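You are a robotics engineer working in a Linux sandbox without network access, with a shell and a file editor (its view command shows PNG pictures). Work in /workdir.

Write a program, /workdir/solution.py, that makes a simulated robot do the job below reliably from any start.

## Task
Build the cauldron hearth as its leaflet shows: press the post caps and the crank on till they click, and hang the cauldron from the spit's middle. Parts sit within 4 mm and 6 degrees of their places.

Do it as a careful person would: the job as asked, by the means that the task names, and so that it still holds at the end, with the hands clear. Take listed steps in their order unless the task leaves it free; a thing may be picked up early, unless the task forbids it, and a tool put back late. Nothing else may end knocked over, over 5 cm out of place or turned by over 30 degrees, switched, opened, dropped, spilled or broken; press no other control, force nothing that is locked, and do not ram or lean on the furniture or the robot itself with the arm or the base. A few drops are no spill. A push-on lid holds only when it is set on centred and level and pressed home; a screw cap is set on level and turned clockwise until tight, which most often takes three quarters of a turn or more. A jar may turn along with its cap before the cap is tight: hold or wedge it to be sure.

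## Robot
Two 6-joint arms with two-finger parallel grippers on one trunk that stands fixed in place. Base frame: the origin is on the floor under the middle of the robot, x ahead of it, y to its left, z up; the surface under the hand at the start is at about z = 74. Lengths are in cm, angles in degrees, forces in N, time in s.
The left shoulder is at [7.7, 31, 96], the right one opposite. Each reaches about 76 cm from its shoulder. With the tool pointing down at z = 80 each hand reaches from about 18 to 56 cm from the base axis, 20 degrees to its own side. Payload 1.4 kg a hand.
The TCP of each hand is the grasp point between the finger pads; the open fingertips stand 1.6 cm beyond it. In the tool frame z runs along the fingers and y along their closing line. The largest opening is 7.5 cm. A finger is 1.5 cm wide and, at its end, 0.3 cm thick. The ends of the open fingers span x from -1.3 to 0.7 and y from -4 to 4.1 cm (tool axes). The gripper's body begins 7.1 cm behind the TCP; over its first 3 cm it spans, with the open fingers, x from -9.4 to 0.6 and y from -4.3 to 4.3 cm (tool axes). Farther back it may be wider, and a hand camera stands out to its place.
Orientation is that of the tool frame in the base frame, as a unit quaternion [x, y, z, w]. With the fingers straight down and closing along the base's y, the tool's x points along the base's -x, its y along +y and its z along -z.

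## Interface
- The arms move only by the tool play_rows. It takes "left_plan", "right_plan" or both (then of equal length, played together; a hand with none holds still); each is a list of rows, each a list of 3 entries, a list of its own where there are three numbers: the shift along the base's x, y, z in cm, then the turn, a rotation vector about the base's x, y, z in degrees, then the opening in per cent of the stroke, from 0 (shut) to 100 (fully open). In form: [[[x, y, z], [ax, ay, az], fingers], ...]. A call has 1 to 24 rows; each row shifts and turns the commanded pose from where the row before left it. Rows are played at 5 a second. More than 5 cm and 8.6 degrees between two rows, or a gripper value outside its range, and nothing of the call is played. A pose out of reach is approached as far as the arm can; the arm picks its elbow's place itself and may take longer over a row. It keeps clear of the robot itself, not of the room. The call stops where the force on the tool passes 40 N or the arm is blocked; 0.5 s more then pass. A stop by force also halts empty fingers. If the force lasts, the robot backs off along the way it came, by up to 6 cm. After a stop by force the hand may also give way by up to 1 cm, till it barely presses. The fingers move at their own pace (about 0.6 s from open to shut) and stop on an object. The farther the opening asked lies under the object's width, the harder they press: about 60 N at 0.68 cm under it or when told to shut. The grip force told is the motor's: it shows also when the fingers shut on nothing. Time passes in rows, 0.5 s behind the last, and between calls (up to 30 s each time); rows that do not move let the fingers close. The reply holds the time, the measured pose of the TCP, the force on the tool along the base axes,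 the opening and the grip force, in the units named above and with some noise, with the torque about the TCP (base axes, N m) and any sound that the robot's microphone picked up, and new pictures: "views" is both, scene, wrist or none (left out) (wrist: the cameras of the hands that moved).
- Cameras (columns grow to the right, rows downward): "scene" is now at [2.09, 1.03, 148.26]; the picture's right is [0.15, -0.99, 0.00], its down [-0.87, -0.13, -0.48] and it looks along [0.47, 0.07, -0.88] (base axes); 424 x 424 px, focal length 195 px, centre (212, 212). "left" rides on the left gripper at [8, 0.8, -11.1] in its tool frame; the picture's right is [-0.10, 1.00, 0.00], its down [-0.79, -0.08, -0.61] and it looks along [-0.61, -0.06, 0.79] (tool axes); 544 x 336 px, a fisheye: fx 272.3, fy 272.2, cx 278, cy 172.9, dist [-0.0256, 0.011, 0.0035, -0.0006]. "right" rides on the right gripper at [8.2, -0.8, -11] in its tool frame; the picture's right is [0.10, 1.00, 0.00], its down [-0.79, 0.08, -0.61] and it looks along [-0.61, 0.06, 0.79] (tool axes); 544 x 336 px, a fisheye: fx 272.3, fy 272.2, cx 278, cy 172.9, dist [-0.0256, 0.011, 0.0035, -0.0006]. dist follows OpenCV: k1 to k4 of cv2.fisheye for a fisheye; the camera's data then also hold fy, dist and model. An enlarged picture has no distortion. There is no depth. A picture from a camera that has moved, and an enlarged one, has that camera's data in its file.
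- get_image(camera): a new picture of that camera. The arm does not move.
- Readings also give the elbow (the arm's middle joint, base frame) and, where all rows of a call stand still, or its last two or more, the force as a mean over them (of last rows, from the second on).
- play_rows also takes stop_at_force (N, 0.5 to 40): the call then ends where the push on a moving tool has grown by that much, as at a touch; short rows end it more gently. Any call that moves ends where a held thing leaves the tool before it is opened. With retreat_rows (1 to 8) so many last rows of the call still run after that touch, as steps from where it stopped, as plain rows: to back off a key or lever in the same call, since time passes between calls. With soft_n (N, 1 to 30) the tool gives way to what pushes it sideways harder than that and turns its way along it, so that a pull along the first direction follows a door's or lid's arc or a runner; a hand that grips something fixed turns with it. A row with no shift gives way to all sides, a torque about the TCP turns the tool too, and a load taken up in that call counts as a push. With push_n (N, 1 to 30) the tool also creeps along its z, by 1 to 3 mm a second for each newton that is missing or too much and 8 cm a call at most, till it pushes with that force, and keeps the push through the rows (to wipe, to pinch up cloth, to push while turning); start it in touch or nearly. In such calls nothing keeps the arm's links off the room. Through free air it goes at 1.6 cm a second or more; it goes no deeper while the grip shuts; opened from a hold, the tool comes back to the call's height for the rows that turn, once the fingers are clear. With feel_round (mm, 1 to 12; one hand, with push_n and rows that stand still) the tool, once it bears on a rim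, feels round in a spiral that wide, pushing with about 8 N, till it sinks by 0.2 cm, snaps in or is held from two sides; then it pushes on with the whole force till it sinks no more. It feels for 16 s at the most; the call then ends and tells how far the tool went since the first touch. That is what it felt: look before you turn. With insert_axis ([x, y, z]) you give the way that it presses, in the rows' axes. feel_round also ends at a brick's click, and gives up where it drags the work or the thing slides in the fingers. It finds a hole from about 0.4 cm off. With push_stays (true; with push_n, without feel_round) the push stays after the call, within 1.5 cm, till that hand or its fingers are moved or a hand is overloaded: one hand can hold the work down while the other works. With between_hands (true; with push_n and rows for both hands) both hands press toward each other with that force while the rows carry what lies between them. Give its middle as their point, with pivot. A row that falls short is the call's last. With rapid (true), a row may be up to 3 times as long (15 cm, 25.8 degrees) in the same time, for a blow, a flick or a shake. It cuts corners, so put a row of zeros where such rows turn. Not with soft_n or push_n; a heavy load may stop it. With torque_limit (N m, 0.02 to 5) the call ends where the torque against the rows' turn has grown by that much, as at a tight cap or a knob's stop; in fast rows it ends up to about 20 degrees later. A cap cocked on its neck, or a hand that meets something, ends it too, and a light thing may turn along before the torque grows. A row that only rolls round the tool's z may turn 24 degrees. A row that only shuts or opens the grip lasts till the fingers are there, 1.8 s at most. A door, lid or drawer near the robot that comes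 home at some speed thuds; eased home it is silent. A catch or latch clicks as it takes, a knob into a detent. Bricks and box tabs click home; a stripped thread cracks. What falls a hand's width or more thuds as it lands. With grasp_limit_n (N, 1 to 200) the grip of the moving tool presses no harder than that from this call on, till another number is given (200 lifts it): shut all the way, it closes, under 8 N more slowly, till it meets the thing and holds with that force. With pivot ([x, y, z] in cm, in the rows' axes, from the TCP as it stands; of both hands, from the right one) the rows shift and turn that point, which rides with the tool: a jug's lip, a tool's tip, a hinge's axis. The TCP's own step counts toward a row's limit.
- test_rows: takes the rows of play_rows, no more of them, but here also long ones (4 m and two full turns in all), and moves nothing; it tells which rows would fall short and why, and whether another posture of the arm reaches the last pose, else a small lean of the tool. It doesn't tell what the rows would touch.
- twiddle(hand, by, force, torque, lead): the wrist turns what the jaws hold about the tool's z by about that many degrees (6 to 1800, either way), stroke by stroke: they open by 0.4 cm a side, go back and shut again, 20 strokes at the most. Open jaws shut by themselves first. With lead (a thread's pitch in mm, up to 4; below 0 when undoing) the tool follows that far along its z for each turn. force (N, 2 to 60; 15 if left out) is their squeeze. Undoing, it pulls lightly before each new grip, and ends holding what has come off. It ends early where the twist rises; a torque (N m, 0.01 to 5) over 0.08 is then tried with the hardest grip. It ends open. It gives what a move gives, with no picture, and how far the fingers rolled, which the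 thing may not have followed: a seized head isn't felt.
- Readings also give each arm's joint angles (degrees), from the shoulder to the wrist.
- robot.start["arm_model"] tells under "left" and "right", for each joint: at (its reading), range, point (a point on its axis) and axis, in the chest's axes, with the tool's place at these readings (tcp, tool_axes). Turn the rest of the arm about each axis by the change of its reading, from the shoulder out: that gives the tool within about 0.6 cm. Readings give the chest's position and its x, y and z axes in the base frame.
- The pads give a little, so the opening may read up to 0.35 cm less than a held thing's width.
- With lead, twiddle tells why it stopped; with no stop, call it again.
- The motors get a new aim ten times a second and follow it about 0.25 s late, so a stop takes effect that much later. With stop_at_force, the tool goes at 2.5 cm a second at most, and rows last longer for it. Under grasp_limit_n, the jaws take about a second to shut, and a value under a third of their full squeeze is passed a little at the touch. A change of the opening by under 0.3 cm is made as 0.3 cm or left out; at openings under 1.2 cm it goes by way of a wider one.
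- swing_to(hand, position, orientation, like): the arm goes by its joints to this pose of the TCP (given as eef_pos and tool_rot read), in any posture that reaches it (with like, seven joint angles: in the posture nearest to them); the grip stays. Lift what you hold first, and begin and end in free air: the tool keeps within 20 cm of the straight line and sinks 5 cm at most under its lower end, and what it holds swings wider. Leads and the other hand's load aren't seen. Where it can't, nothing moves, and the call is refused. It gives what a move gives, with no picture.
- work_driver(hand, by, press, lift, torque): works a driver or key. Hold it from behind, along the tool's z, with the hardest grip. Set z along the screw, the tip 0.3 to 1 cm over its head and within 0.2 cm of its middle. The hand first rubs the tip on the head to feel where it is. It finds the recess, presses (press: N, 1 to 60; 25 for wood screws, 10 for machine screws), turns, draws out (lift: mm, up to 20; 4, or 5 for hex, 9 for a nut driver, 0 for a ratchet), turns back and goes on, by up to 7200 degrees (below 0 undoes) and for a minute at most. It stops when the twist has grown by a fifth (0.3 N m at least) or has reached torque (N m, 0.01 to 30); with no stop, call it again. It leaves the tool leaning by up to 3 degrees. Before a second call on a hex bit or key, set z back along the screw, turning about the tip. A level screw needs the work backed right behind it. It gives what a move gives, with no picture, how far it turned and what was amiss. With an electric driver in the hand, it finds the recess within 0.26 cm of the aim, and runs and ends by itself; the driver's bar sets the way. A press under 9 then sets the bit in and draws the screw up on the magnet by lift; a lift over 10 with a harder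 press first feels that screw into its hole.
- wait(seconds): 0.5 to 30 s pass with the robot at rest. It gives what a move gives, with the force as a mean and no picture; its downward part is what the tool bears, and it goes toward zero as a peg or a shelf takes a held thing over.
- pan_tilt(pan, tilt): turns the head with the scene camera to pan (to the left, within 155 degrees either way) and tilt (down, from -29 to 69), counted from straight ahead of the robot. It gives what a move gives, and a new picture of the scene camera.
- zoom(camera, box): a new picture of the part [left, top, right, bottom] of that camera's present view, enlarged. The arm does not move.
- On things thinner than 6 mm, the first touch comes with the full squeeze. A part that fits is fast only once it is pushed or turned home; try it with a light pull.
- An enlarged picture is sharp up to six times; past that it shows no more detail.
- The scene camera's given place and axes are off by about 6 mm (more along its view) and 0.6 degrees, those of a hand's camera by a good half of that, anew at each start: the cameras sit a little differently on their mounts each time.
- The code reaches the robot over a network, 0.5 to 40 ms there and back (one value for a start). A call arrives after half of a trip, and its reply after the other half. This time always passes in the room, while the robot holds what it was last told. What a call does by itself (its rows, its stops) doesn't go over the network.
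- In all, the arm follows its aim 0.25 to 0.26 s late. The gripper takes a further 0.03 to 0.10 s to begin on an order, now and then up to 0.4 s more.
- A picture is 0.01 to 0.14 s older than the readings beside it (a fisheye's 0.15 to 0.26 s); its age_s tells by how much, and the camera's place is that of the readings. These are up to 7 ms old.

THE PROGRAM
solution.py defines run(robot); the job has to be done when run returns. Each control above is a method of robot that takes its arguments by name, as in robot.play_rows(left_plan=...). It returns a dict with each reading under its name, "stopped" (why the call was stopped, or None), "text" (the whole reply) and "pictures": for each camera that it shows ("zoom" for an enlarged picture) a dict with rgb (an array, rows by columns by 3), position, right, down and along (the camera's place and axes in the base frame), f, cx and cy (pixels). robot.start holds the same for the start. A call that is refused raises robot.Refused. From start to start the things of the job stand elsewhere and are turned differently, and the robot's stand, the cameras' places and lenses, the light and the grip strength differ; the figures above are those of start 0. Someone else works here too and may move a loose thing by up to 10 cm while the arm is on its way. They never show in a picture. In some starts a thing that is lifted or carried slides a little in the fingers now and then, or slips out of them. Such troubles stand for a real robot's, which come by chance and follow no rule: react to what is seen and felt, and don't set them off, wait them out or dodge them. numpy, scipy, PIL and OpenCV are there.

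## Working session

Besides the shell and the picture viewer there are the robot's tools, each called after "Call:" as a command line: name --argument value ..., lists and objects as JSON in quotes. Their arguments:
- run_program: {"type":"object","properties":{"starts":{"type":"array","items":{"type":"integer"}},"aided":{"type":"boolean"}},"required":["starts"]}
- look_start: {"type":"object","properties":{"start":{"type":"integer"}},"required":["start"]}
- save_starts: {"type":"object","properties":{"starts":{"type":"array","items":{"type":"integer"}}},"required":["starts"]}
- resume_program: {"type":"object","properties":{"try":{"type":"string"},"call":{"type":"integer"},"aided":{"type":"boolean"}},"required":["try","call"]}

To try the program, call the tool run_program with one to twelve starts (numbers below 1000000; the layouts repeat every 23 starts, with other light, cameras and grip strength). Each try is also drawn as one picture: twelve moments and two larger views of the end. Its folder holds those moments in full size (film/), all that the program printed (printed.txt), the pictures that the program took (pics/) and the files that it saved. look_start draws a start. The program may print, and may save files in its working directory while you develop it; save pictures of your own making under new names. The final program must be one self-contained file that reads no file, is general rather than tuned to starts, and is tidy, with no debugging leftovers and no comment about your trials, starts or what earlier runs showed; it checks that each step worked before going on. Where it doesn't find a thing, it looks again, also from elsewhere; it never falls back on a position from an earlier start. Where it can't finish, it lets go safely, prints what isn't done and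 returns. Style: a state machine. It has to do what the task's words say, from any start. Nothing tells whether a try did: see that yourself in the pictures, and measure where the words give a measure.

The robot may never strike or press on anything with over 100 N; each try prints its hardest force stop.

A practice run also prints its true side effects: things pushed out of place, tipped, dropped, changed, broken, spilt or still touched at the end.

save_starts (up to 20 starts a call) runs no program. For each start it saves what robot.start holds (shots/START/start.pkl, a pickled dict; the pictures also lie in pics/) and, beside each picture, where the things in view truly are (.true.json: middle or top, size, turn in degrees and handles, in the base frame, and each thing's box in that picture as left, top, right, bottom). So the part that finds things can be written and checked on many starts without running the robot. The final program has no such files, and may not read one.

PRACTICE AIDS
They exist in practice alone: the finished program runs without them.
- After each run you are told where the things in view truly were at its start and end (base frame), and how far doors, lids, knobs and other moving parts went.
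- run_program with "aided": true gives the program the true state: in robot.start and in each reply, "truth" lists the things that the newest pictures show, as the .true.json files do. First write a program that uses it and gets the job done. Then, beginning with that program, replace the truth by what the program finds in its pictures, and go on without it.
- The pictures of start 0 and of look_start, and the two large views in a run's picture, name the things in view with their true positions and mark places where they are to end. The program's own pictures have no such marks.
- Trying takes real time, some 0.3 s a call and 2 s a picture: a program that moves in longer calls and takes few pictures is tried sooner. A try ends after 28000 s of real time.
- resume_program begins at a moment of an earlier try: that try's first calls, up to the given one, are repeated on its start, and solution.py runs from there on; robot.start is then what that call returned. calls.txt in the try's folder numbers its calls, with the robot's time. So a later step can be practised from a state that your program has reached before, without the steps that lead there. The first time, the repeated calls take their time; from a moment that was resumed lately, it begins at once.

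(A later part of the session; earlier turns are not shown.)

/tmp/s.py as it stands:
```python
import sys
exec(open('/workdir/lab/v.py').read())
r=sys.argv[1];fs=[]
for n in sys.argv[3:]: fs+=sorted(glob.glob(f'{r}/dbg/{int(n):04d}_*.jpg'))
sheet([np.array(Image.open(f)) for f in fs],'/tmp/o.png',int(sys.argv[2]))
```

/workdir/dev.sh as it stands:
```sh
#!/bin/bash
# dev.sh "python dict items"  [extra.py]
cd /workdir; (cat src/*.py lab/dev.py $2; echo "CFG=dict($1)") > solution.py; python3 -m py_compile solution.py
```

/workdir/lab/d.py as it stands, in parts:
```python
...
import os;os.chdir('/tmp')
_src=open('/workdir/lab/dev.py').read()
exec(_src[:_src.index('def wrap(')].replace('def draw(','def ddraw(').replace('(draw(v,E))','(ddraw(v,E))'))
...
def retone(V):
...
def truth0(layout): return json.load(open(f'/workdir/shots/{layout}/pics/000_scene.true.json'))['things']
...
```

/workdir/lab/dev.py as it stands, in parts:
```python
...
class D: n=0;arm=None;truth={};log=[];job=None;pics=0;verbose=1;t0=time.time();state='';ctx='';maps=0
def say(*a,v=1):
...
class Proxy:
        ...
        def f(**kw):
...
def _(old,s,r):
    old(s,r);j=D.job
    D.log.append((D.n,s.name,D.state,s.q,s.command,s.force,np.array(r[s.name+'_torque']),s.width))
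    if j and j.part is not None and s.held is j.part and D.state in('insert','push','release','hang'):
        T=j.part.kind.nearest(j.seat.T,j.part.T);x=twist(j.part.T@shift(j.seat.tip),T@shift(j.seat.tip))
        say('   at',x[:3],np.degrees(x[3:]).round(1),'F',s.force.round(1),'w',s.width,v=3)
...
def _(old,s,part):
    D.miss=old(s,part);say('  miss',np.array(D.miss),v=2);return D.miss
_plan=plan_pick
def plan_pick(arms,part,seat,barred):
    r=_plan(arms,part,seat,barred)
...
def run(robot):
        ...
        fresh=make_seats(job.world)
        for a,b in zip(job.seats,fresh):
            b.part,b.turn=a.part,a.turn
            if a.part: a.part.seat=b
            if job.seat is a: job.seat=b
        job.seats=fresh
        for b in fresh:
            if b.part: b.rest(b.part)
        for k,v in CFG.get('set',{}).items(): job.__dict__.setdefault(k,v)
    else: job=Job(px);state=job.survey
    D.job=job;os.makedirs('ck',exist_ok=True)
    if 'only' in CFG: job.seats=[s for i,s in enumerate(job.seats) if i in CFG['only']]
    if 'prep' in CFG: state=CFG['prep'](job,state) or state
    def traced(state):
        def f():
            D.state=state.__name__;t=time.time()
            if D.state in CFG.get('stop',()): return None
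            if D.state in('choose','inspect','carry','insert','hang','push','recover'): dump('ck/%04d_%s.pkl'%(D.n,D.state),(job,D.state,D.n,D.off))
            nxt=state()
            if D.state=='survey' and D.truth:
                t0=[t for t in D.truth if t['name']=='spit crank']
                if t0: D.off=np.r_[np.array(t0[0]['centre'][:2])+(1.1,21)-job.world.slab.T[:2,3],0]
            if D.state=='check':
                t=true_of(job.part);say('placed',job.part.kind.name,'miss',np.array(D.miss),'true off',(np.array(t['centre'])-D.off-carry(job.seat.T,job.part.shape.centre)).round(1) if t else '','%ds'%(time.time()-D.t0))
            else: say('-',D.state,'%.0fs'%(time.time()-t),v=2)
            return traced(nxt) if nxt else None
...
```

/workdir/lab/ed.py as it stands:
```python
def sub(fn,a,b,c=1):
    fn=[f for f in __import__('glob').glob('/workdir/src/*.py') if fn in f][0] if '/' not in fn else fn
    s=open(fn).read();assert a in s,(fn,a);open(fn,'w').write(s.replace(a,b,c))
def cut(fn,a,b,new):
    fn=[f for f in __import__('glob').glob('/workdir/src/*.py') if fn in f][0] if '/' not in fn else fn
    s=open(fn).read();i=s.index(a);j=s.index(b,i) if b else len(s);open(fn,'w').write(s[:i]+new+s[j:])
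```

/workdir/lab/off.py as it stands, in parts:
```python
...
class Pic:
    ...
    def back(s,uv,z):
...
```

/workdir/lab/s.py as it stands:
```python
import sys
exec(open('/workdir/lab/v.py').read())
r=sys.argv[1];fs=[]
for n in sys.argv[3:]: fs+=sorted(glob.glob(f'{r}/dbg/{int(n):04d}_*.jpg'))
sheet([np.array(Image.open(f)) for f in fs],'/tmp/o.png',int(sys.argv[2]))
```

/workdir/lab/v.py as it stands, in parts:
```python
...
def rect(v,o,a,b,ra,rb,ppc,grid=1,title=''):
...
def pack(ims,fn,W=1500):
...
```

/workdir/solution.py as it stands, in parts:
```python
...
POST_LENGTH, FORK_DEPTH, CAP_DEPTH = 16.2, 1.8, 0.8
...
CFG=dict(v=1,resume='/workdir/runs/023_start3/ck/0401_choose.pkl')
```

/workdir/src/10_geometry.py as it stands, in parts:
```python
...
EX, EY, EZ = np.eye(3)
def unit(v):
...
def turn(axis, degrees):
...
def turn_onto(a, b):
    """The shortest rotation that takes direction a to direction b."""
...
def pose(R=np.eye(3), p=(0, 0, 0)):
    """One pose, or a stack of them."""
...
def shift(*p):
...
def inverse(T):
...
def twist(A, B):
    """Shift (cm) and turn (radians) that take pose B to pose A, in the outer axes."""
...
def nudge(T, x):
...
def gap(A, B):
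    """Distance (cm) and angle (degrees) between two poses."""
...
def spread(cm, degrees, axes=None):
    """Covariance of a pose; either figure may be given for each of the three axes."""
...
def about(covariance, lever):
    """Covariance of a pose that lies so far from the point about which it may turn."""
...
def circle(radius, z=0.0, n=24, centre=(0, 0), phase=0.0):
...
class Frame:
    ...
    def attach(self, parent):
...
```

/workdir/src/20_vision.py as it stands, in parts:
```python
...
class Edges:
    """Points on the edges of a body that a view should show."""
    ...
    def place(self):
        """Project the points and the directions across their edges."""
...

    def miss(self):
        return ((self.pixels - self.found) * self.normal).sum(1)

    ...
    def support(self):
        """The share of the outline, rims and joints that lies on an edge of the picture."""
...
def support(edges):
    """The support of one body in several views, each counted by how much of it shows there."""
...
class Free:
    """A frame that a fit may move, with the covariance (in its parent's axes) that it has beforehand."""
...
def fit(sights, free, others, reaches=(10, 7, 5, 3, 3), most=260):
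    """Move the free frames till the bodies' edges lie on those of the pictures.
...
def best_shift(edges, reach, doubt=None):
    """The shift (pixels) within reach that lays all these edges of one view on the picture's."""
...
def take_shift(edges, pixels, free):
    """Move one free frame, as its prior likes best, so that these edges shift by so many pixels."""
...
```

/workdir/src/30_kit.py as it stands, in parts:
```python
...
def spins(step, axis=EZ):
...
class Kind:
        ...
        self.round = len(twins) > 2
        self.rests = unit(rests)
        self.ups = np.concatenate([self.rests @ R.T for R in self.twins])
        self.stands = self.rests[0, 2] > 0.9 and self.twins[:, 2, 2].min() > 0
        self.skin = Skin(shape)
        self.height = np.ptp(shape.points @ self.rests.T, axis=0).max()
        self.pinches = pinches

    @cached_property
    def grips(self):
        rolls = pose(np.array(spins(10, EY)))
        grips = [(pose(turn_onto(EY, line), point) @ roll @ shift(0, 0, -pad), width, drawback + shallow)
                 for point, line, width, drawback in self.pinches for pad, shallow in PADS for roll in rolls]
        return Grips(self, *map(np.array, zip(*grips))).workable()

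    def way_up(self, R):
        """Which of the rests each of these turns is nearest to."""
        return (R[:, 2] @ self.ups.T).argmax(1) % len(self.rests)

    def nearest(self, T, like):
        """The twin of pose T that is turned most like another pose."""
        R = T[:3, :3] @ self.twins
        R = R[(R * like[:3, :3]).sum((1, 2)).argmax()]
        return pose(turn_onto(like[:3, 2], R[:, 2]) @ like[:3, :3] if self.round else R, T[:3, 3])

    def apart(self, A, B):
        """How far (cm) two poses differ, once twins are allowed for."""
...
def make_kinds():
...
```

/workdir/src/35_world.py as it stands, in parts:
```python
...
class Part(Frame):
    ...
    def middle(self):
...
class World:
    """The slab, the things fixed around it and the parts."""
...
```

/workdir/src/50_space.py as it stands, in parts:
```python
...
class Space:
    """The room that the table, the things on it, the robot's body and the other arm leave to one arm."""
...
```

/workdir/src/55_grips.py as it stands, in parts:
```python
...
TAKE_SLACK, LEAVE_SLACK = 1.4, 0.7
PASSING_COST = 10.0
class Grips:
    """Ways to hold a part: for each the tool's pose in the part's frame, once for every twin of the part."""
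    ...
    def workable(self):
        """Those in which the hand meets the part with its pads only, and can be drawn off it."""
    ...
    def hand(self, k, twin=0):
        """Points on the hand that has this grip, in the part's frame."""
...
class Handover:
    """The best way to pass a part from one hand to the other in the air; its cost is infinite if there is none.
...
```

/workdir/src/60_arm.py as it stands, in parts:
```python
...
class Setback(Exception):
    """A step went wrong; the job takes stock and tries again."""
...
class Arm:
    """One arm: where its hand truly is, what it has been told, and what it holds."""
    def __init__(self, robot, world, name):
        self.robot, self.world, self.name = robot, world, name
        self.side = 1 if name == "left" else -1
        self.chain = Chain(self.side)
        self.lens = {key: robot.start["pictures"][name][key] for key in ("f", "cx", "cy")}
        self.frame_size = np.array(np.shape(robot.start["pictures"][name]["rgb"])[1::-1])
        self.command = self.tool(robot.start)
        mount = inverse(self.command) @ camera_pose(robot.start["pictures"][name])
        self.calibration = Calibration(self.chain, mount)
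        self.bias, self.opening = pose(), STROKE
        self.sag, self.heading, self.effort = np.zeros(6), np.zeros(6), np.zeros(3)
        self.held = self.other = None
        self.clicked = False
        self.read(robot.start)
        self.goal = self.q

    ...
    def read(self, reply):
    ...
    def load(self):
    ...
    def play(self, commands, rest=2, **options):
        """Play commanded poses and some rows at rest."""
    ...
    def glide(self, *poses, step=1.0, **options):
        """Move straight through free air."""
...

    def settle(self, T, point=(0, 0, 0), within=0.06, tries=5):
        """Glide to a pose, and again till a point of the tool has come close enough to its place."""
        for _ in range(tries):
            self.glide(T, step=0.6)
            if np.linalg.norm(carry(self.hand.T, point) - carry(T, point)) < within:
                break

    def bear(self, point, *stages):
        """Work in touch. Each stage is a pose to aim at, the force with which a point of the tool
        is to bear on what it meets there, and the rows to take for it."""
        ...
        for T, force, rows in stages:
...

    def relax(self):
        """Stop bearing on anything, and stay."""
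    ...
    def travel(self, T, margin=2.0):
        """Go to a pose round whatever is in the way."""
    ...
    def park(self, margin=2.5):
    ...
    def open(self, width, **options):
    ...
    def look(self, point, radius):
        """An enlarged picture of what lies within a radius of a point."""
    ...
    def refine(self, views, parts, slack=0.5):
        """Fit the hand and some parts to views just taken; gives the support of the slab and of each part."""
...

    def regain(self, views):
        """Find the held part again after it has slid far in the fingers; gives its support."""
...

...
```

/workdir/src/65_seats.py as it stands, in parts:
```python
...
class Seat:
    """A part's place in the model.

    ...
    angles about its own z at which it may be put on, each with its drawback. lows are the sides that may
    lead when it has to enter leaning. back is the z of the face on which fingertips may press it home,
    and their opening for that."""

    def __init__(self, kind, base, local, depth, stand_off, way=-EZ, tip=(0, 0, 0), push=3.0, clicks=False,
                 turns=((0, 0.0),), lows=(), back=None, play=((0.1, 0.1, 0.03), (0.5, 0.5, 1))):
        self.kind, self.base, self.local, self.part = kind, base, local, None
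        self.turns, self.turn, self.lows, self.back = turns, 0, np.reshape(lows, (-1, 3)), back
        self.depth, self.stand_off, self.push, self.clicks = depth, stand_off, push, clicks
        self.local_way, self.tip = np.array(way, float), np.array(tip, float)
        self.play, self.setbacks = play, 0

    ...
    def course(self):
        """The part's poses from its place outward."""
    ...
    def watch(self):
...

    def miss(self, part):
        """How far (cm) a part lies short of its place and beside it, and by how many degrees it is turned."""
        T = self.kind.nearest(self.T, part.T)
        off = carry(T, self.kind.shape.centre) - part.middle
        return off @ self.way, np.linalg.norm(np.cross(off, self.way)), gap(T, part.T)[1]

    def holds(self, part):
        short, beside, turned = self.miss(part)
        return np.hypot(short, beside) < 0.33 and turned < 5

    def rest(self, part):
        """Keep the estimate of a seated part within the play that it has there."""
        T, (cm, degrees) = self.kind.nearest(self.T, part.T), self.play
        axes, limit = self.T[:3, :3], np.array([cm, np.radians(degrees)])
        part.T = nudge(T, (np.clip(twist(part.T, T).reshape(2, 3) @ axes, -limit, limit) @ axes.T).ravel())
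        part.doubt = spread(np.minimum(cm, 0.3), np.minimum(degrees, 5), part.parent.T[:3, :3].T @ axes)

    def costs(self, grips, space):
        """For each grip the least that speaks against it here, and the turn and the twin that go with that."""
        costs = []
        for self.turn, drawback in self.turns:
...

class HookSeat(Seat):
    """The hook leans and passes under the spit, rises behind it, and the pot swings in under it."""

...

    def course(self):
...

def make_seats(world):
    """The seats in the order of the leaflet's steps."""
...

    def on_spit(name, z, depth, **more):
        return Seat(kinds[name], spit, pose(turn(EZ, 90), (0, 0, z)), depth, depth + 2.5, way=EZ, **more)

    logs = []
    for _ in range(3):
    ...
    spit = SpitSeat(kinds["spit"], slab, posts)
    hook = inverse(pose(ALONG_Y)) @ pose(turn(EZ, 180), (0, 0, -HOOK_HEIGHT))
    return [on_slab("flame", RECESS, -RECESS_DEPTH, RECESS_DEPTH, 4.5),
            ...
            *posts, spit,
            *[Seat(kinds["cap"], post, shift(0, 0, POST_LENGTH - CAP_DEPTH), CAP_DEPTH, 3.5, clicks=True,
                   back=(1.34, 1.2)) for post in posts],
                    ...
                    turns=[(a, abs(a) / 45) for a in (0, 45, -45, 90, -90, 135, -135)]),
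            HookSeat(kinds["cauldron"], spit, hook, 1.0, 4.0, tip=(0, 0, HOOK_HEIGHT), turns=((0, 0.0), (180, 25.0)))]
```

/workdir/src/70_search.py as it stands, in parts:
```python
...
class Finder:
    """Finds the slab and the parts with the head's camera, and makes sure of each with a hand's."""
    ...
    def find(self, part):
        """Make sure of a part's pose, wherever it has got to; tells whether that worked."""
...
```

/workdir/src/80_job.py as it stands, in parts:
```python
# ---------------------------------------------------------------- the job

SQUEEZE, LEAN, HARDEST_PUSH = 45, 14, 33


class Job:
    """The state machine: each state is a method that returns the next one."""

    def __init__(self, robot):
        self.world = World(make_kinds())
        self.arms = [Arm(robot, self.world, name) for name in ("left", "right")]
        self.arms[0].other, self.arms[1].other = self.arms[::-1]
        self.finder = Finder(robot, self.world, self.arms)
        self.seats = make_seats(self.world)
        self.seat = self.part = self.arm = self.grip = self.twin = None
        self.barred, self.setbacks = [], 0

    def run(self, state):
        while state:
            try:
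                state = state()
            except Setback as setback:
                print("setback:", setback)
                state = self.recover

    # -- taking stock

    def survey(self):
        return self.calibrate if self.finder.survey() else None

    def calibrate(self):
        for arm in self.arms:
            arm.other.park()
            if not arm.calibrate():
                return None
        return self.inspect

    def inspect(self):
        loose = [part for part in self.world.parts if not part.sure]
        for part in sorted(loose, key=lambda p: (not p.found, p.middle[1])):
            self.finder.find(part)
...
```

```bash
cd /workdir; python3 - <<'E'
exec(open('lab/ed.py').read())
# grips from any pinches
cut('30_kit','''    @cached_property
    def grips(self):''','    def way_up','''    @cached_property
    def grips(self):
        return self.grips_at(self.pinches)

    def grips_at(self, pinches):
        rolls = pose(np.array(spins(10, EY)))
        grips = [(pose(turn_onto(EY, line), point) @ roll @ shift(0, 0, -pad), width, drawback + shallow)
                 for point, line, width, drawback in pinches for pad, shallow in PADS for roll in rolls]
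        return Grips(self, *map(np.array, zip(*grips))).workable()

''')
cut('60_arm','    def regain(self','    def calibrate','''    def refit(self, views, part, guesses, doubt):
        """Fit a part from each of several guesses at its pose and keep the best; gives its support."""
        things, fits = self.world.things(), []
        for part.T in guesses:
            free = Free(part, doubt)
            edges = [Edges(views[-1], part, things)]
            take_shift(edges, best_shift(edges, 27), free)
            edges = fit([(view, part) for view in views], [free], things, (12, 8, 5, 3), 150)
            fits.append((support(edges), part.local, free.covariance + spread(0.1, 1)))
        backing, part.local, part.doubt = max(fits, key=lambda f: f[0])
        return backing

    def regain(self, views, before):
        """Find the held part again after it has slid far in the fingers; gives its support."""
        pad = shift(0, 0, 0.7)
        guesses = [self.hand.T @ pad @ pose(turn(EY, degrees), (0, 0, outward)) @ inverse(pad) @ before
                   for degrees in (0, 7, -7, 15, -15, 25, -25, 37, -37, 50, -50) for outward in (0, 0.7)]
        return self.refit(views, self.held, guesses, about(spread((0.4, 0.05, 0.4), (3, 6, 3)), before[:3, 3]))

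''')
sub('60_arm','''        self.held = self.other = None
        self.clicked = False''','''        self.held = self.other = None
        self.clicked, self.grip = False, None''')
sub('65_seats','''    lead when it has to enter leaning. back is the z of the face on which fingertips may press it home,
    and their opening for that."""''','''    lead when it has to enter leaning. play is how far it can shift (cm) and turn (degrees) in its place."""''')
sub('65_seats','lows=(), back=None, play','lows=(), play')
sub('65_seats','self.turns, self.turn, self.lows, self.back = turns, 0, np.reshape(lows, (-1, 3)), back','self.turns, self.turn, self.lows = turns, 0, np.reshape(lows, (-1, 3))')
sub('65_seats','self.play, self.setbacks = play, 0','self.play, self.setbacks, self.clicked = play, 0, False')
cut('65_seats','    def miss(self','    def rest(self','''    def miss(self, part):
        """How far (cm) a part's tip lies short of its place and beside it, and by how many degrees it is turned."""
        T = self.kind.nearest(part.T, self.T)
        off = carry(self.T, self.tip) - carry(T, self.tip)
        return off @ self.way, np.linalg.norm(np.cross(off, self.way)), gap(T, self.T)[1]

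    def has_entered(self, part):
        short, beside, _ = self.miss(part)
        return short < self.depth - min(0.45, 0.55 * self.depth) and beside < 0.35 and \\
            abs(part.T[:3, 2] @ self.T[:3, 2]) > 0.98

    def holds(self, part):
        short, beside, turned = self.miss(part)
        return np.hypot(max(short, 0), beside) < 0.3 and turned < 5

    def guesses(self, part):
        """The poses that a part may have come to once it was let go here."""
        return [part.T, self.kind.nearest(self.T, part.T)]

''')
sub('65_seats','''    def holds(self, part):
        x, y, z = np.abs(part''','''    def guesses(self, part):
        return [self.base.T @ shift(x, 0, 0) @ self.local for x in (0.7, 0, -0.7)]

    def holds(self, part):
        x, y, z = np.abs(part''')
sub('65_seats','''class HookSeat(Seat):''','''class CrankSeat(Seat):
    """The right hand puts the crank on, turned as it suits, while the left holds the spit by its knob."""

    def costs(self, grips, space):
        cost, turns, twins = super().costs(grips, space)
        return cost + (np.inf if space.arm.side > 0 else 0), turns, twins

    def guesses(self, part):
        return [part.T @ pose(R) for R in spins(15)]

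    def arc(self, part, share):
        """The crank's poses while it is turned for a share of the way till it hangs down."""
        R = self.T[:3, :3].T @ part.T[:3, :3]
        degrees = np.degrees(np.arctan2(R[1, 0], R[0, 0]))
        return [self.T @ pose(turn(EZ, degrees * (1 - k))) for k in np.linspace(0, share, 7)]


class HookSeat(Seat):''')
cut('65_seats','''    def on_spit(''','    logs = []','''    def on_spit(sort, name, z, depth, **more):
        return sort(kinds[name], spit, pose(turn(EZ, 90), (0, 0, z)), depth, depth + 2.5, way=EZ, **more)

''')
cut('65_seats','''            *[Seat(kinds["cap"]''','            HookSeat(kinds','''            *[Seat(kinds["cap"], post, shift(0, 0, POST_LENGTH - CAP_DEPTH), CAP_DEPTH, 3.5, clicks=True)
              for post in posts],
            on_spit(Seat, "big gear", -9.23, 2.76, **gear),
            on_spit(Seat, "little gear", -10.03, 1.96, **gear),
            on_spit(CrankSeat, "crank", -10.45, 1.15, push=2.5, clicks=True, play=((0.03, 0.03, 0.1), (0.5, 0.5, 5)),
                    turns=[(a, abs(a) / 45) for a in (0, 45, -45, 90, -90, 135, -135)]),
''')
sub('65_seats','''    hook = inverse(''','''    gear = dict(tip=(0, 0, 0.39), push=1.5, play=((0.04, 0.04, 0.3), (2, 2, 1)))
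    hook = inverse(''')
open('src/80_job.py','w').write('''# ---------------------------------------------------------------- the job

SQUEEZE, LEAN, HARDEST_PUSH, MOST_SETBACKS = 45, 14, 28, 8


class Job:
    """The state machine: each state is a method that returns the next one."""

    def __init__(self, robot):
        self.world = World(make_kinds())
        self.arms = [Arm(robot, self.world, name) for name in ("left", "right")]
        self.arms[0].other, self.arms[1].other = self.arms[::-1]
        self.finder = Finder(robot, self.world, self.arms)
        self.seats = make_seats(self.world)
        self.seat, self.arm = self.seats[0], self.arms[0]
        self.part = self.anchor = None
        self.barred, self.tries = [], 0

    def run(self, state):
        while state:
            try:
                state = state()
            except Setback as setback:
                print("setback:", setback)
                self.seat.setbacks += 1
                state = self.recover if self.seat.setbacks < MOST_SETBACKS + 4 else self.report

    # -- taking stock

    def survey(self):
        if not self.finder.survey():
            raise Setback("the slab isn't to be found")
        return self.calibrate

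    def calibrate(self):
        for arm in self.arms:
            arm.other.park()
            if not arm.calibrate():
                raise Setback(f"the {arm.name} hand doesn't see the slab")
        return self.inspect

    def inspect(self):
        loose = [part for part in self.world.parts if not part.sure]
        for part in sorted(loose, key=lambda p: (not p.found, p.middle[1])):
            self.finder.find(part)
        return self.choose

    def choose(self):
        empty = [seat for seat in self.seats if not seat.part]
        if not empty:
            return self.review
        self.seat = empty[0]
        spare = [p for p in self.world.parts if p.kind is self.seat.kind and not p.seat]
        self.part = min(spare, key=lambda p: (not p.found, np.linalg.norm(p.middle - self.seat.T[:3, 3])))
        if not self.part.sure and not self.finder.find(self.part):
            raise Setback(f"the {self.part.kind.name} isn't to be found")
        return self.check if self.seat.clicked else self.pick

    # -- taking a part

    def sight(self, arm, parts, point=None, guesses=()):
        """Measure some parts and the hand that looks at them; the first part has to be about where it is thought to be."""
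        part, before = parts[0], parts[0].local
        views = [arm.look(part.middle, part.shape.radius + 1.5)]
        if point is not None and np.linalg.norm(point - part.middle) + part.shape.radius > 5:
            views.insert(0, arm.look(point, 3.5))
        backing = arm.refine(views, parts)[1]
        if backing < 0.6 and part is arm.held:
            backing = arm.regain(views, before)
        elif backing < 0.6 and len(guesses):
            backing = arm.refit(views, part, guesses, spread(0.25, 4))
        for seated in parts:
            if seated.seat:
                seated.seat.rest(seated)
        if backing < 0.4:
            part.sure = False
            raise Setback(f"the {part.kind.name} isn't where it was")

    def close_in(self, arm, part, grips, k, twin):
        """Go to a part, watching it, and shut the fingers on it."""
        grip, width = grips.poses[k, twin], grips.widths[k]
        arm.open(width + TAKE_SLACK)
        arm.travel(part.T @ grip @ shift(0, 0, -grips.stand_offs[k]))
        self.sight(arm, [part])
        arm.grip = (width, grips.stand_offs[k])
        arm.glide(part.T @ grip @ shift(0, 0, -grips.stand_offs[k]), part.T @ grip @ shift(0, 0, -2))
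        self.sight(arm, [part])
        arm.settle(part.T @ grip @ shift(0, 0, -1.5), within=0.15)
        arm.glide(part.T @ grip, step=0.5, stop_at_force=10)
        arm.open(0, grasp_limit_n=SQUEEZE)
        arm.play([], 3)
        if not -0.6 < arm.width - width < 0.3:
            part.sure = False
            raise Setback(f"the fingers missed the {part.kind.name}")

    def take(self, arm, grips, k, twin):
        """Grip the part; the fingers have drawn it into line with them."""
        part, grip = self.part, grips.poses[k, twin]
        self.close_in(arm, part, grips, k, twin)
        miss = twist(inverse(arm.hand.T) @ part.T @ grip, pose()) * (1, 0, 1, 0, 1, 0)
        part.parent, part.local = arm.hand, nudge(pose(), miss) @ inverse(grip)
        part.doubt = about(spread((0.15, 0.08, 0.15), 2), part.local[:3, 3])
        arm.other.held, arm.held, arm.clicked, self.arm, self.tries = None, part, False, arm, 0

    def let_go(self, arm):
        """Open a hand that has closed in on something, and draw it back."""
        if arm.grip:
            width, stand_off = arm.grip
            arm.relax()
            if arm.held:
                arm.held.attach(self.world.slab)
                arm.held.doubt = spread(0.15, min(2.5, 8 / arm.held.shape.radius))
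            arm.held = None
            arm.open(max(width + LEAVE_SLACK, arm.width + 0.4))
            arm.grip = None
            arm.glide(arm.hand.T @ shift(0, 0, -stand_off), step=0.7)

    def pick(self):
        part, seat = self.part, self.seat
        plan = plan_pick(self.arms, part, seat, self.barred)
        if plan is None:
            part.sure = False
            raise Setback(f"no grip suits the {part.kind.name}")
        arm, k, twin = plan
        arm.other.park()
        self.barred.append(part.T @ part.kind.grips.poses[k, twin])
        self.take(arm, part.kind.grips, k, twin)
        if seat.has_entered(part) and not isinstance(seat, HookSeat):
            return self.steady if isinstance(seat, CrankSeat) else self.push
        arm.glide(shift(0, 0, 3) @ arm.hand.T, step=0.6, stop_at_force=20)
        return self.carry

    def present_grip(self):
        return Grips(self.part.kind, inverse(self.part.local)[None], np.array(self.arm.grip[:1]), np.zeros(1))

    def carry(self):
        arm, seat = self.arm, self.seat
        self.sight(arm, [self.part])
        grips = self.present_grip()
        (cost,), (seat.turn,), (twin,) = seat.costs(grips, Space(arm, alone=True))
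        if cost > PASSING_COST + 4:
            takes = self.part.kind.grips
            costs = seat.costs(takes, Space(arm.other, [self.part], alone=True))[0] + takes.drawbacks
            passing = Handover(arm, grips, np.zeros(1), arm.other, takes, costs)
            if passing.cost + PASSING_COST < cost:
                return lambda: self.hand_over(passing)
            if np.isinf(cost):
                self.tries += 2
                raise Setback(f"the {self.part.kind.name} can't be put on as it is held")
            seat.turn = seat.costs(grips, Space(arm, alone=True))[1][0]
        arm.other.park()
        arm.travel(seat.course()[-1] @ grips.poses[0, twin])
        return {HookSeat: self.hang, CrankSeat: self.steady}.get(type(seat), self.insert)

    def hand_over(self, passing):
        giver = self.arm
        giver.travel(passing.offer)
        self.sight(giver, [self.part])
        self.part.doubt = spread(0.3, 1.5)
        self.take(giver.other, passing.takes, *passing.take)
        self.let_go(giver)
        giver.park()
        return self.carry

    def steady(self):
        """The free hand takes the spit by its knob, pointing along it as nearly as it can."""
        arm, (spit,), way = self.arm.other, self.seat.bases, self.seat.way
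        grips = spit.kind.grips_at([((0, 0, 9.75), EY, 1.6, 0)])
        cost = grips.costs(Space(arm, [spit]), [spit.T], TAKE_SLACK) + grips.drawbacks[:, None]
        cost += 6 * (spit.T @ grips.poses)[..., :3, 2] @ way
        if np.isinf(cost.min()):
            raise Setback("the spit's knob is out of reach")
        self.close_in(arm, spit, grips, *np.unravel_index(cost.argmin(), cost.shape))
        self.anchor = arm.hand.T
        return self.push if self.seat.has_entered(self.part) else self.insert

    # -- putting it on

    def aim(self, short, low=None, back=0.0):
        """The hand's pose that has the part so far short of its seat, perhaps leaning toward low and set back."""
        T = self.part.kind.nearest(self.seat.short(short), self.part.T)
        if low is not None:
            tip = carry(T, self.seat.tip)
            T = pose(turn(np.cross(low, self.seat.way), LEAN), tip - back * low) @ shift(-tip) @ T
        return T @ inverse(self.part.local)

    @property
    def tip(self):
        """The point of the part that meets the seat first, in the tool frame."""
        return carry(self.part.local @ inverse(self.part.T) @ self.part.kind.nearest(self.part.T, self.seat.T),
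                     self.seat.tip)

    def left_to_go(self):
        return float(self.seat.miss(self.part)[0])

    def engaged(self):
        return self.left_to_go() < self.seat.depth - min(0.45, 0.55 * self.seat.depth)

    def sight_seat(self):
        self.sight(self.arm, [self.part] + self.seat.bases, self.seat.watch()[0])

    def lows(self):
        """The sides toward which the part can lean at the opening, the best first."""
        lows = self.seat.lows @ self.seat.T[:3, :3].T
        if not len(lows):
            return []
        hands = np.array([self.aim(self.seat.depth - 0.2, low) for low in lows])
        cost = Space(self.arm, alone=True).cost(hands, self.arm.width, 0.3)
        cost -= 2 * np.abs(unit(lows) @ self.arm.hand.T[:3, 1])
        return [lows[i] for i in np.argsort(cost) if np.isfinite(cost[i])]

    def insert(self):
        arm, seat = self.arm, self.seat
        self.sight_seat()
        lows = self.lows()[:3] or [None]
        for attempt in range(6):
            low = lows[attempt % len(lows)]
            arm.glide(self.aim(seat.depth + 1.3, low, 1))
            for short in (0.7, 0.4):
                self.sight_seat()
                arm.settle(self.aim(seat.depth + short, low, 1), self.tip, 0.1 if low is not None else 0.06, seat.way)
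            if low is None:
                self.slip_in(attempt)
            else:
                self.lean_in(low)
            if self.engaged():
                return self.push
            arm.relax()
            arm.glide(shift(-seat.way) @ arm.hand.T)
            self.sight_seat()
        raise Setback(f"the {self.part.kind.name} doesn't go in")

    def slip_in(self, attempt):
        """Go straight in; if the part is held up, rub it to and fro."""
        arm, way = self.arm, self.seat.way
        inside = self.aim(max(self.seat.depth - 0.7, 0))
        arm.bear(self.tip, (inside, 0.5 * way, 5))
        sides = circle(2.0, 0, 5, phase=40 * attempt)[[0, 2, 4, 1, 3]] @ turn_onto(EZ, way).T
        for side in [0 * way, *sides]:
            if not self.engaged():
                arm.bear(self.tip, (inside, way + side, 2), (inside, way, 2))

    def lean_in(self, low):
        """Dip the low edge into the opening, slide it up to the wall and stand the part upright."""
        arm, seat, way = self.arm, self.seat, self.seat.way
        side, across = unit(low), unit(np.cross(way, low))
        leaning, upright = self.aim(seat.depth, low), self.aim(seat.depth - 0.3)
        arm.bear(self.tip, (self.aim(seat.depth, low, 1), 0, 2), (self.aim(seat.depth, low, 1), 2.5 * way, 2))
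        arm.bear(self.tip, *[(leaning, 2.5 * way + push * side + rub * across, 2)
                             for push, rub in ((1.5, 0), (2.5, 1), (3, -1), (3, 1), (3, -1), (3, 0))])
        arm.bear(self.tip, (upright, 3.5 * way + 1.5 * side, 8), (self.aim(seat.depth - 0.7), 2.5 * way, 3))

    def push(self):
        """Take the part down to its seat."""
        arm, seat = self.arm, self.seat
        while self.left_to_go() > 0.6:
            before = self.left_to_go()
            arm.bear(self.tip, (self.aim(before - 0.5), 0.5 * seat.push * seat.way, 3))
            if before - self.left_to_go() < 0.15:
                break
        arm.bear(self.tip, (self.aim(max(self.left_to_go() - 0.6, 0)), 0, 3))
        self.sight_seat()
        home = self.aim(max(self.left_to_go() - 0.6, 0))
        arm.bear(self.tip, (home, 0, 2), (home, seat.push * seat.way, 2))
        return self.press if seat.clicks else self.release

    def press(self):
        """Push harder and harder till the part clicks, then ease off."""
        force = 2
        while force < HARDEST_PUSH and not self.arm.clicked:
            force += 2
            self.bear_on(force, force + 1)
        self.seat.clicked = self.arm.clicked
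        for force in range(force - 2, -3, -3):
            self.bear_on(max(force, 0), max(force - 1, 0))
        return self.release

    def bear_on(self, force, against):
        """Push the part along its way; a hand on the spit's knob pushes against it."""
        arm, other, way = self.arm, self.arm.other, self.seat.way
        arm.bear(self.tip, (self.aim(self.left_to_go()), force * way, 2))
        if other.grip:
            yielded = way * (twist(other.hand.T, self.anchor)[:3] @ way)
            other.bear((0, 0, 0.6), (shift(yielded) @ self.anchor, -against * way - EZ, 2))

    def swing(self):
        """Turn the crank, which is on, till it hangs down."""
        arm, part, grips = self.arm, self.part, self.part.kind.grips
        space = Space(arm, [part])
        for share in (1, 0.5, 0.25):
            arc = self.seat.arc(part, share)
            cost = np.maximum(grips.costs(space, arc, TAKE_SLACK), grips.costs(space, arc[-1:], LEAVE_SLACK))[:, 0]
            if np.isfinite(cost.min()):
                self.take(arm, grips, (cost + np.abs(grips.drawbacks - 1)).argmin(), 0)
                self.sight_seat()
                arm.glide(*[T @ inverse(part.local) for T in self.seat.arc(part, share)[1:]], step=0.6)
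                return self.release
        raise Setback("the crank can't be turned")

    def hang(self):
        arm, seat = self.arm, self.seat
        for k in range(len(seat.course()) - 1, -1, -1):
            if k > 0:
                self.sight_seat()
            arm.glide(seat.course()[k] @ inverse(self.part.local), step=0.5)
        return self.release

    def release(self):
        self.let_go(self.arm)
        if self.arm.other.grip:
            self.let_go(self.arm.other)
            self.arm.other.park()
        return self.check

    def check(self):
        seat, part = self.seat, self.part
        self.sight(self.arm, [part] + seat.bases, guesses=seat.guesses(part))
        if seat.clicks and not seat.clicked and seat.setbacks < 3:
            raise Setback(f"the {part.kind.name} hasn't clicked")
        if isinstance(seat, CrankSeat) and seat.has_entered(part):
            seat.turn, seat.clicked, self.tries = 0, True, self.tries + 1
            if seat.miss(part)[2] > 3.5:
                return self.swing
        if not seat.holds(part):
            raise Setback(f"the {part.kind.name} doesn't sit right")
        part.T = part.kind.nearest(part.T, seat.T)
        seat.rest(part)
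        seat.part, part.seat, self.barred = part, seat, []
        return self.choose

    # -- setbacks and the end

    def recover(self):
        return None

    def review(self):
        return self.finish

    def finish(self):
        for arm in self.arms:
            arm.park()
        return self.report

    def report(self):
        undone = [seat.kind.name for seat in self.seats if not seat.part]
        print("not done: " + ", ".join(undone) if undone else "the hearth is built")


def run(robot):
    job = Job(robot)
    job.run(job.survey)
''')
cut('60_arm','    def settle(self','    def bear(','''    def settle(self, T, point=(0, 0, 0), within=0.06, way=np.zeros(3)):
        """Glide to a pose, and again till a point of the tool is close enough to its place; less so along a way."""
        for _ in range(5):
            self.glide(T, step=0.6)
            miss = carry(self.hand.T, point) - carry(T, point)
            if np.linalg.norm(miss - 0.7 * way * (miss @ way)) < within:
                break

''')
sub('/workdir/lab/dev.py',"D.state in('insert','push','release','hang')","D.state in('insert','push','press','swing','release','hang')")
sub('/workdir/lab/dev.py',"""    D.miss=old(s,part);say('  miss',np.array(D.miss),v=2);return D.miss""","""    D.miss=old(s,part)
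    if D.state=='check': say('  miss',np.array(D.miss),v=2)
    return D.miss""")
sub('/workdir/lab/dev.py',"            if D.state=='check':\n                t=","            if D.state=='check' and job.part.seat:\n                t=")
sub('/workdir/lab/dev.py',"        for k,v in CFG.get('set',{}).items(): job.__dict__.setdefault(k,v)\n","        for k,v in dict(anchor=None,tries=0).items(): job.__dict__.setdefault(k,v)\n        for a in job.arms: a.__dict__.setdefault('grip',None)\n")
sub('/workdir/lab/dev.py',"    if j and j.part is not None and s.held","    if j and D.state=='press' and s is not j.arm: say('   other',twist(s.hand.T,j.anchor)[:3],'F',s.force.round(1),v=3)\n    if j and j.part is not None and s.held")
E
./dev.sh "v=1,resume='/workdir/runs/024_start3/ck/0476_choose.pkl'" && echo ok; sed -n 470,480p runs/024_start3/calls.txt
```

```text
ok
470 790.8 s play_rows
471 792.3 s play_rows
472 793.9 s play_rows
473 796.8 s play_rows
474 798.7 s play_rows
475 801.0 s play_rows
476 801.0 s zoom
477 803.3 s play_rows
478 807.9 s play_rows
479 807.9 s zoom
480 809.7 s play_rows
```

```bash
cd /workdir; python3 - <<'E'
exec(open('lab/ed.py').read())
cut('80_job','        return carry(self.part.local @ inverse(self.part.T)','    def left_to_go','''        return carry(inverse(self.arm.hand.T) @ self.part.kind.nearest(self.part.T, self.seat.T), self.seat.tip)

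''')
E
./dev.sh "v=1,resume='/workdir/runs/024_start3/ck/0476_choose.pkl'" && echo ok
```

```text
ok
```

Call:
resume_program --try "024_start3" --call 476 --aided true

```text
start 3: the program ran to its end; ended at 922 s after 74 calls; force stops 0; side effects: none; picture: runs/025_start3/film.png
truly, at the start (base frame, cm): flame light middle [54.4, 20.9, 76.8], turned -25.0 degrees; fire ring middle [29.8, 44.9, 75.6], turned 95.0 degrees; forked post middle [51.1, 42.0, 83.0], turned -90.0 degrees; forked post middle [51.1, 36.2, 83.0], turned 0.0 degrees; spit bar middle [39.8, -18.0, 76.5], turned -90.0 degrees; big spit gear middle [50.3, -11.9, 77.4], turned 180.0 degrees; little spit gear middle [50.3, -6.4, 76.6], turned 180.0 degrees; hook cauldron middle [29.7, 29.2, 79.9], turned -87.0 degrees; fire log middle [29.5, 21.5, 75.6], turned 178.0 degrees; fire log middle [29.5, 12.0, 75.6], turned 178.0 degrees; fire log middle [29.5, 2.5, 75.6], turned 178.0 degrees; little pumpkin middle [30.4, -9.9, 77.2], turned -91.0 degrees; little toadstool middle [39.1, -14.2, 77.4], turned 7.0 degrees; post cap middle [54.6, 49.5, 75.1], turned 95.0 degrees; post cap middle [54.7, 37.6, 76.0], turned 114.0 degrees; spit crank middle [42.2, -9.0, 75.7], turned 0.0 degrees
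truly, at the end (base frame, cm): flame light middle [46.0, 12.0, 78.4], turned -41.0 degrees; fire ring middle [46.0, 11.9, 77.8], turned 60.0 degrees; forked post middle [46.1, 4.5, 83.6], turned -90.0 degrees; forked post middle [46.1, 19.5, 83.6], turned -90.0 degrees; spit bar middle [46.1, 11.7, 90.1], turned 0.0 degrees; big spit gear middle [47.5, -3.5, 75.9], turned 143.0 degrees; little spit gear middle [50.3, -6.4, 76.6], turned -178.0 degrees; hook cauldron middle [29.7, 29.2, 79.9], turned -88.0 degrees; fire log middle [39.6, 18.6, 77.8], turned 156.0 degrees; fire log middle [38.1, 18.5, 77.8], turned 151.0 degrees; fire log middle [38.9, 18.5, 78.9], turned -92.0 degrees; little pumpkin middle [38.9, 3.0, 77.8], turned -67.0 degrees; little toadstool middle [38.5, 9.0, 78.0], turned -102.0 degrees; post cap middle [46.1, 4.5, 91.9], turned 90.0 degrees; post cap middle [46.1, 19.5, 91.9], turned 90.0 degrees; spit crank middle [42.2, -9.0, 75.7], turned 0.0 degrees
520 placed cap miss [0.01 0.02 0.98] true off [0. 0. -0.] 84s
setback: the big gear isn't where it was
550 end 123s
```

```bash
cd /workdir; awk '$1>=505' runs/025_start3/full.txt | cut -c1-150 | grep -v " - " | head -70; python3 lab/s.py runs/025_start3 4 $(grep "see big" runs/025_start3/full.txt | cut -d' ' -f1 | tail -7)
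```

```text
505 at [-0.02 0.01 -0.05] [0.1 0.1 -0.3] F [-1.3 0.8 5.1] w 1.89
506 at [-0.01 0.03 -0.1] [0.1 0.2 -0.4] F [1.5 -0.9 9.1] w 1.89
507 at [-0.06 0.03 -0.19] [0.1 0.2 -0.4] F [-0.7 0.3 10.1] w 1.89
508 at [-0.11 0.09 -0.22] [0.2 0.2 -0.3] F [-0.6 0.2 11.5] w 1.89
509 at [-0.1 0.12 -0.27] [0.3 0.2 -0.3] F [0.7 -0. 14.5] w 1.89
510 > heard: snap
510 at [-0.16 0.09 -0.43] [0.3 0.5 -0.4] F [-0.1 0.1 15.6] w 1.89
511 at [-0.12 0.07 -0.39] [0.1 0.4 -0.3] F [-1. 0.1 13.7] w 1.89
512 at [-0.08 0.05 -0.3] [0.1 0.2 -0.3] F [0.6 -0.7 12.5] w 1.89
513 at [-0.08 0.01 -0.22] [0.1 0.3 -0.2] F [0.1 -0.3 8.6] w 1.89
514 at [-0.03 0.01 -0.16] [-0. 0.1 -0.2] F [-0.1 -0. 5.4] w 1.89
515 at [0.03 0.02 -0.07] [0.1 0.2 -0.3] F [-1. 0.8 1.5] w 1.89
516 at [0.03 -0.01 -0.02] [0.1 -0. -0.3] F [0.3 -0.4 0.9] w 1.89
517 at [0.03 -0.01 -0.02] [0.1 -0. -0.3] F [0.3 -0.2 0.7] w 1.89
520 see cap [0. 0.9 1.] h 0.09 p 0.05 1.0 e [-0.04 -0.02 0.02] tilt 0.9/0 ray -0.2%
520 miss [0.01 0.02 0.98]
520 placed cap miss [0.01 0.02 0.98] true off [0. 0. -0.] 84s
520 plan big gear right w 5.04 pad [0. 0. 0.] z [0. 0.2 -1.] off 4.50
524 see big gear [0. 0.81] h 0.06 p 0.40 3.4 e [-0.07 -0.22 0.34] tilt 90.2/90 ray -2.2%
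526 see big gear [0. 0.87] h 0.02 p 0.01 0.7 e [-0.08 -0.23 0.35] tilt 90.1/90 ray -2.5%
532 see big gear [0.92 0.88] h 0.08 p 0.08 1.1 e [-0.06 -0.3 0.32] tilt 90.5/90 ray -2.9%
535 see big gear [0.94 0.88 0.94] h 0.04 p 0.01 0.1 e [-0.21 -0.31 0.33] tilt 90.3/90 ray -3.4%
536 at [-0.08 -4.16 -0.12] [-0.1 0. -0.1] F [-0.9 -1.2 -0.9] w 4.96
537 see big gear [0.91 0.87 0.9] h 0.04 p 0.00 0.1 e [-0.15 -0.24 0.28] tilt 90.3/90 ray -2.7%
538 at [-0.04 -3.53 0.02] [-0.1 0. 0.] F [-1.4 -1.6 -1.] w 4.96
539 see big gear [0.91 0.88 0.92] h 0.03 p 0.00 0.0 e [-0.18 -0.26 0.28] tilt 90.4/90 ray -2.8%
540 at [-0.07 -3.17 0.02] [-0.2 0. -0.1] F [-1.4 -1.5 -1.2] w 4.96
541 at [0.02 -2. 0.06] [0.2 -0. 0.1] F [-1. -1.4 -1.] w 4.96
542 at [0.04 -1.82 0.01] [-0.3 -0. -0.5] F [0.8 -1. -0.2] w 4.96
543 at [0.04 -1.78 -0.01] [-0.7 0. -0.3] F [-0.9 -3. -0.7] w 4.96
544 at [0.05 -1.85 -0.03] [-1. 0. -0.7] F [-0.1 -0.9 -0.2] w 4.96
545 see big gear [0.92 0.87 0.58] h 0.04 p 0.01 0.0 e [-0.09 -0.28 0.34] tilt 91.4/89 ray -3.0%
546 at [0.02 -1.66 -0.07] [-0.7 -0. -0.4] F [-0.1 -2.2 -0.5] w 4.96
547 at [0.15 -2.2 -0.01] [-1.5 -0. -1.1] F [-0.7 -1. -0.8] w 4.96
548 > heard: thud
550 see big gear [0.87 0.14 0.9] h 0.06 p 0.13 1.5 e [-1.33 3.86 14.39] tilt 92.6/166 ray -50.0%
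550 end 123s
```

View /tmp/o.png

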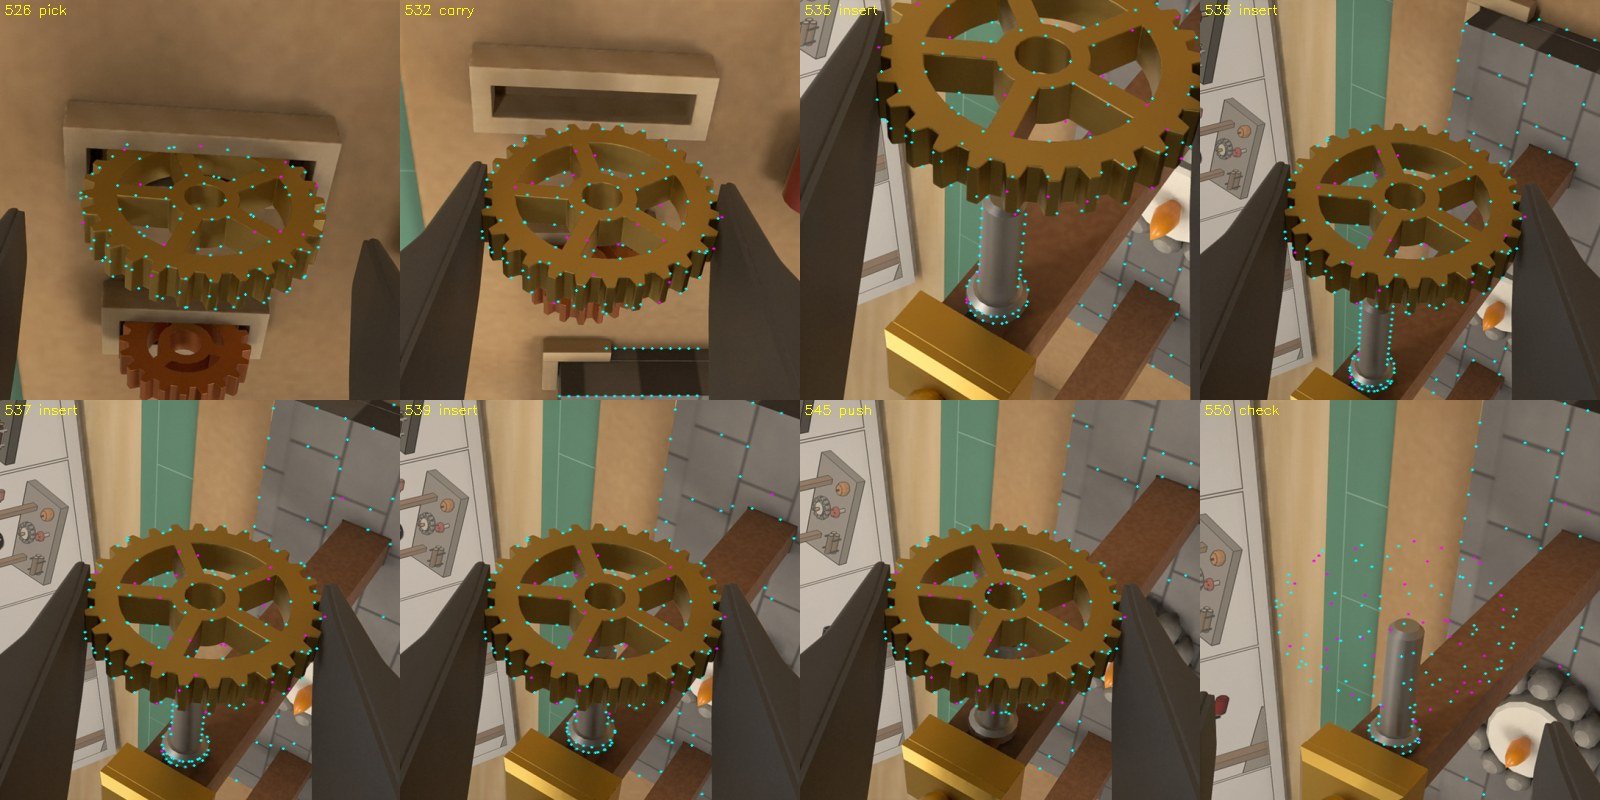

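```bash
cd /workdir; cat >> lab/d.py <<'E'
def see(run,n):
    arm,V,parts,t,off,st=load('/workdir/runs/%s/see/%04d.pkl'%(run,n),None,K);return arm,retone(V),parts,t,off
E
cat > /tmp/a.py <<'E'
exec(open('/workdir/lab/d.py').read())
for t in truth0(3): print(t['name'],t.get('size'),end='; ')
arm,V,parts,t,off=see('025_start3',535);print(t,off)
arm.refine(V,parts);c=np.array(t['centre'])-off
ims=[rect(V[1],c+(0,y,0),(-1,0,0),(0,0,-1),(-3,3),(-3,3),110,.5) for y in (-0.4,)]
arm,V,parts,t,off=see('025_start3',532);arm.refine(V,parts);c=np.array(t['centre'])-off
ims+=[rect(V[0],c+(0,y,0),(-1,0,0),(0,0,-1),(-3,3),(-3,3),110,.5) for y in (-0.4,)]
pack(ims,'/tmp/o.png')
E
python3 /tmp/a.py
```

```text
flame light [3.5, 3.5, 3.8]; fire ring [5.9, 5.9, 1.4]; forked post [1.2, 2.0, 16.2]; forked post [1.2, 2.0, 16.2]; spit bar [1.6, 1.6, 22.2]; big spit gear [5.0, 5.0, 0.8]; little spit gear [3.5, 3.5, 0.8]; hook cauldron [5.7, 5.6, 10.1]; fire log [1.4, 1.4, 5.4]; fire log [1.4, 1.4, 5.4]; fire log [1.4, 1.4, 5.4]; little pumpkin [3.4, 3.4, 4.7]; little toadstool [2.7, 2.7, 5.0]; post cap [2.0, 2.8, 2.3]; post cap [2.0, 2.8, 2.3]; spit crank [4.4, 1.6, 4.0]; {'name': 'big spit gear', 'centre': [45.9, -2.4, 89.6], 'size': [5.0, 5.0, 0.8], 'yaw': 0.0, 'tilt': 90, 'foot_top_z': [86.1, 93.1]} [0.43 0.59 0.  ]
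```

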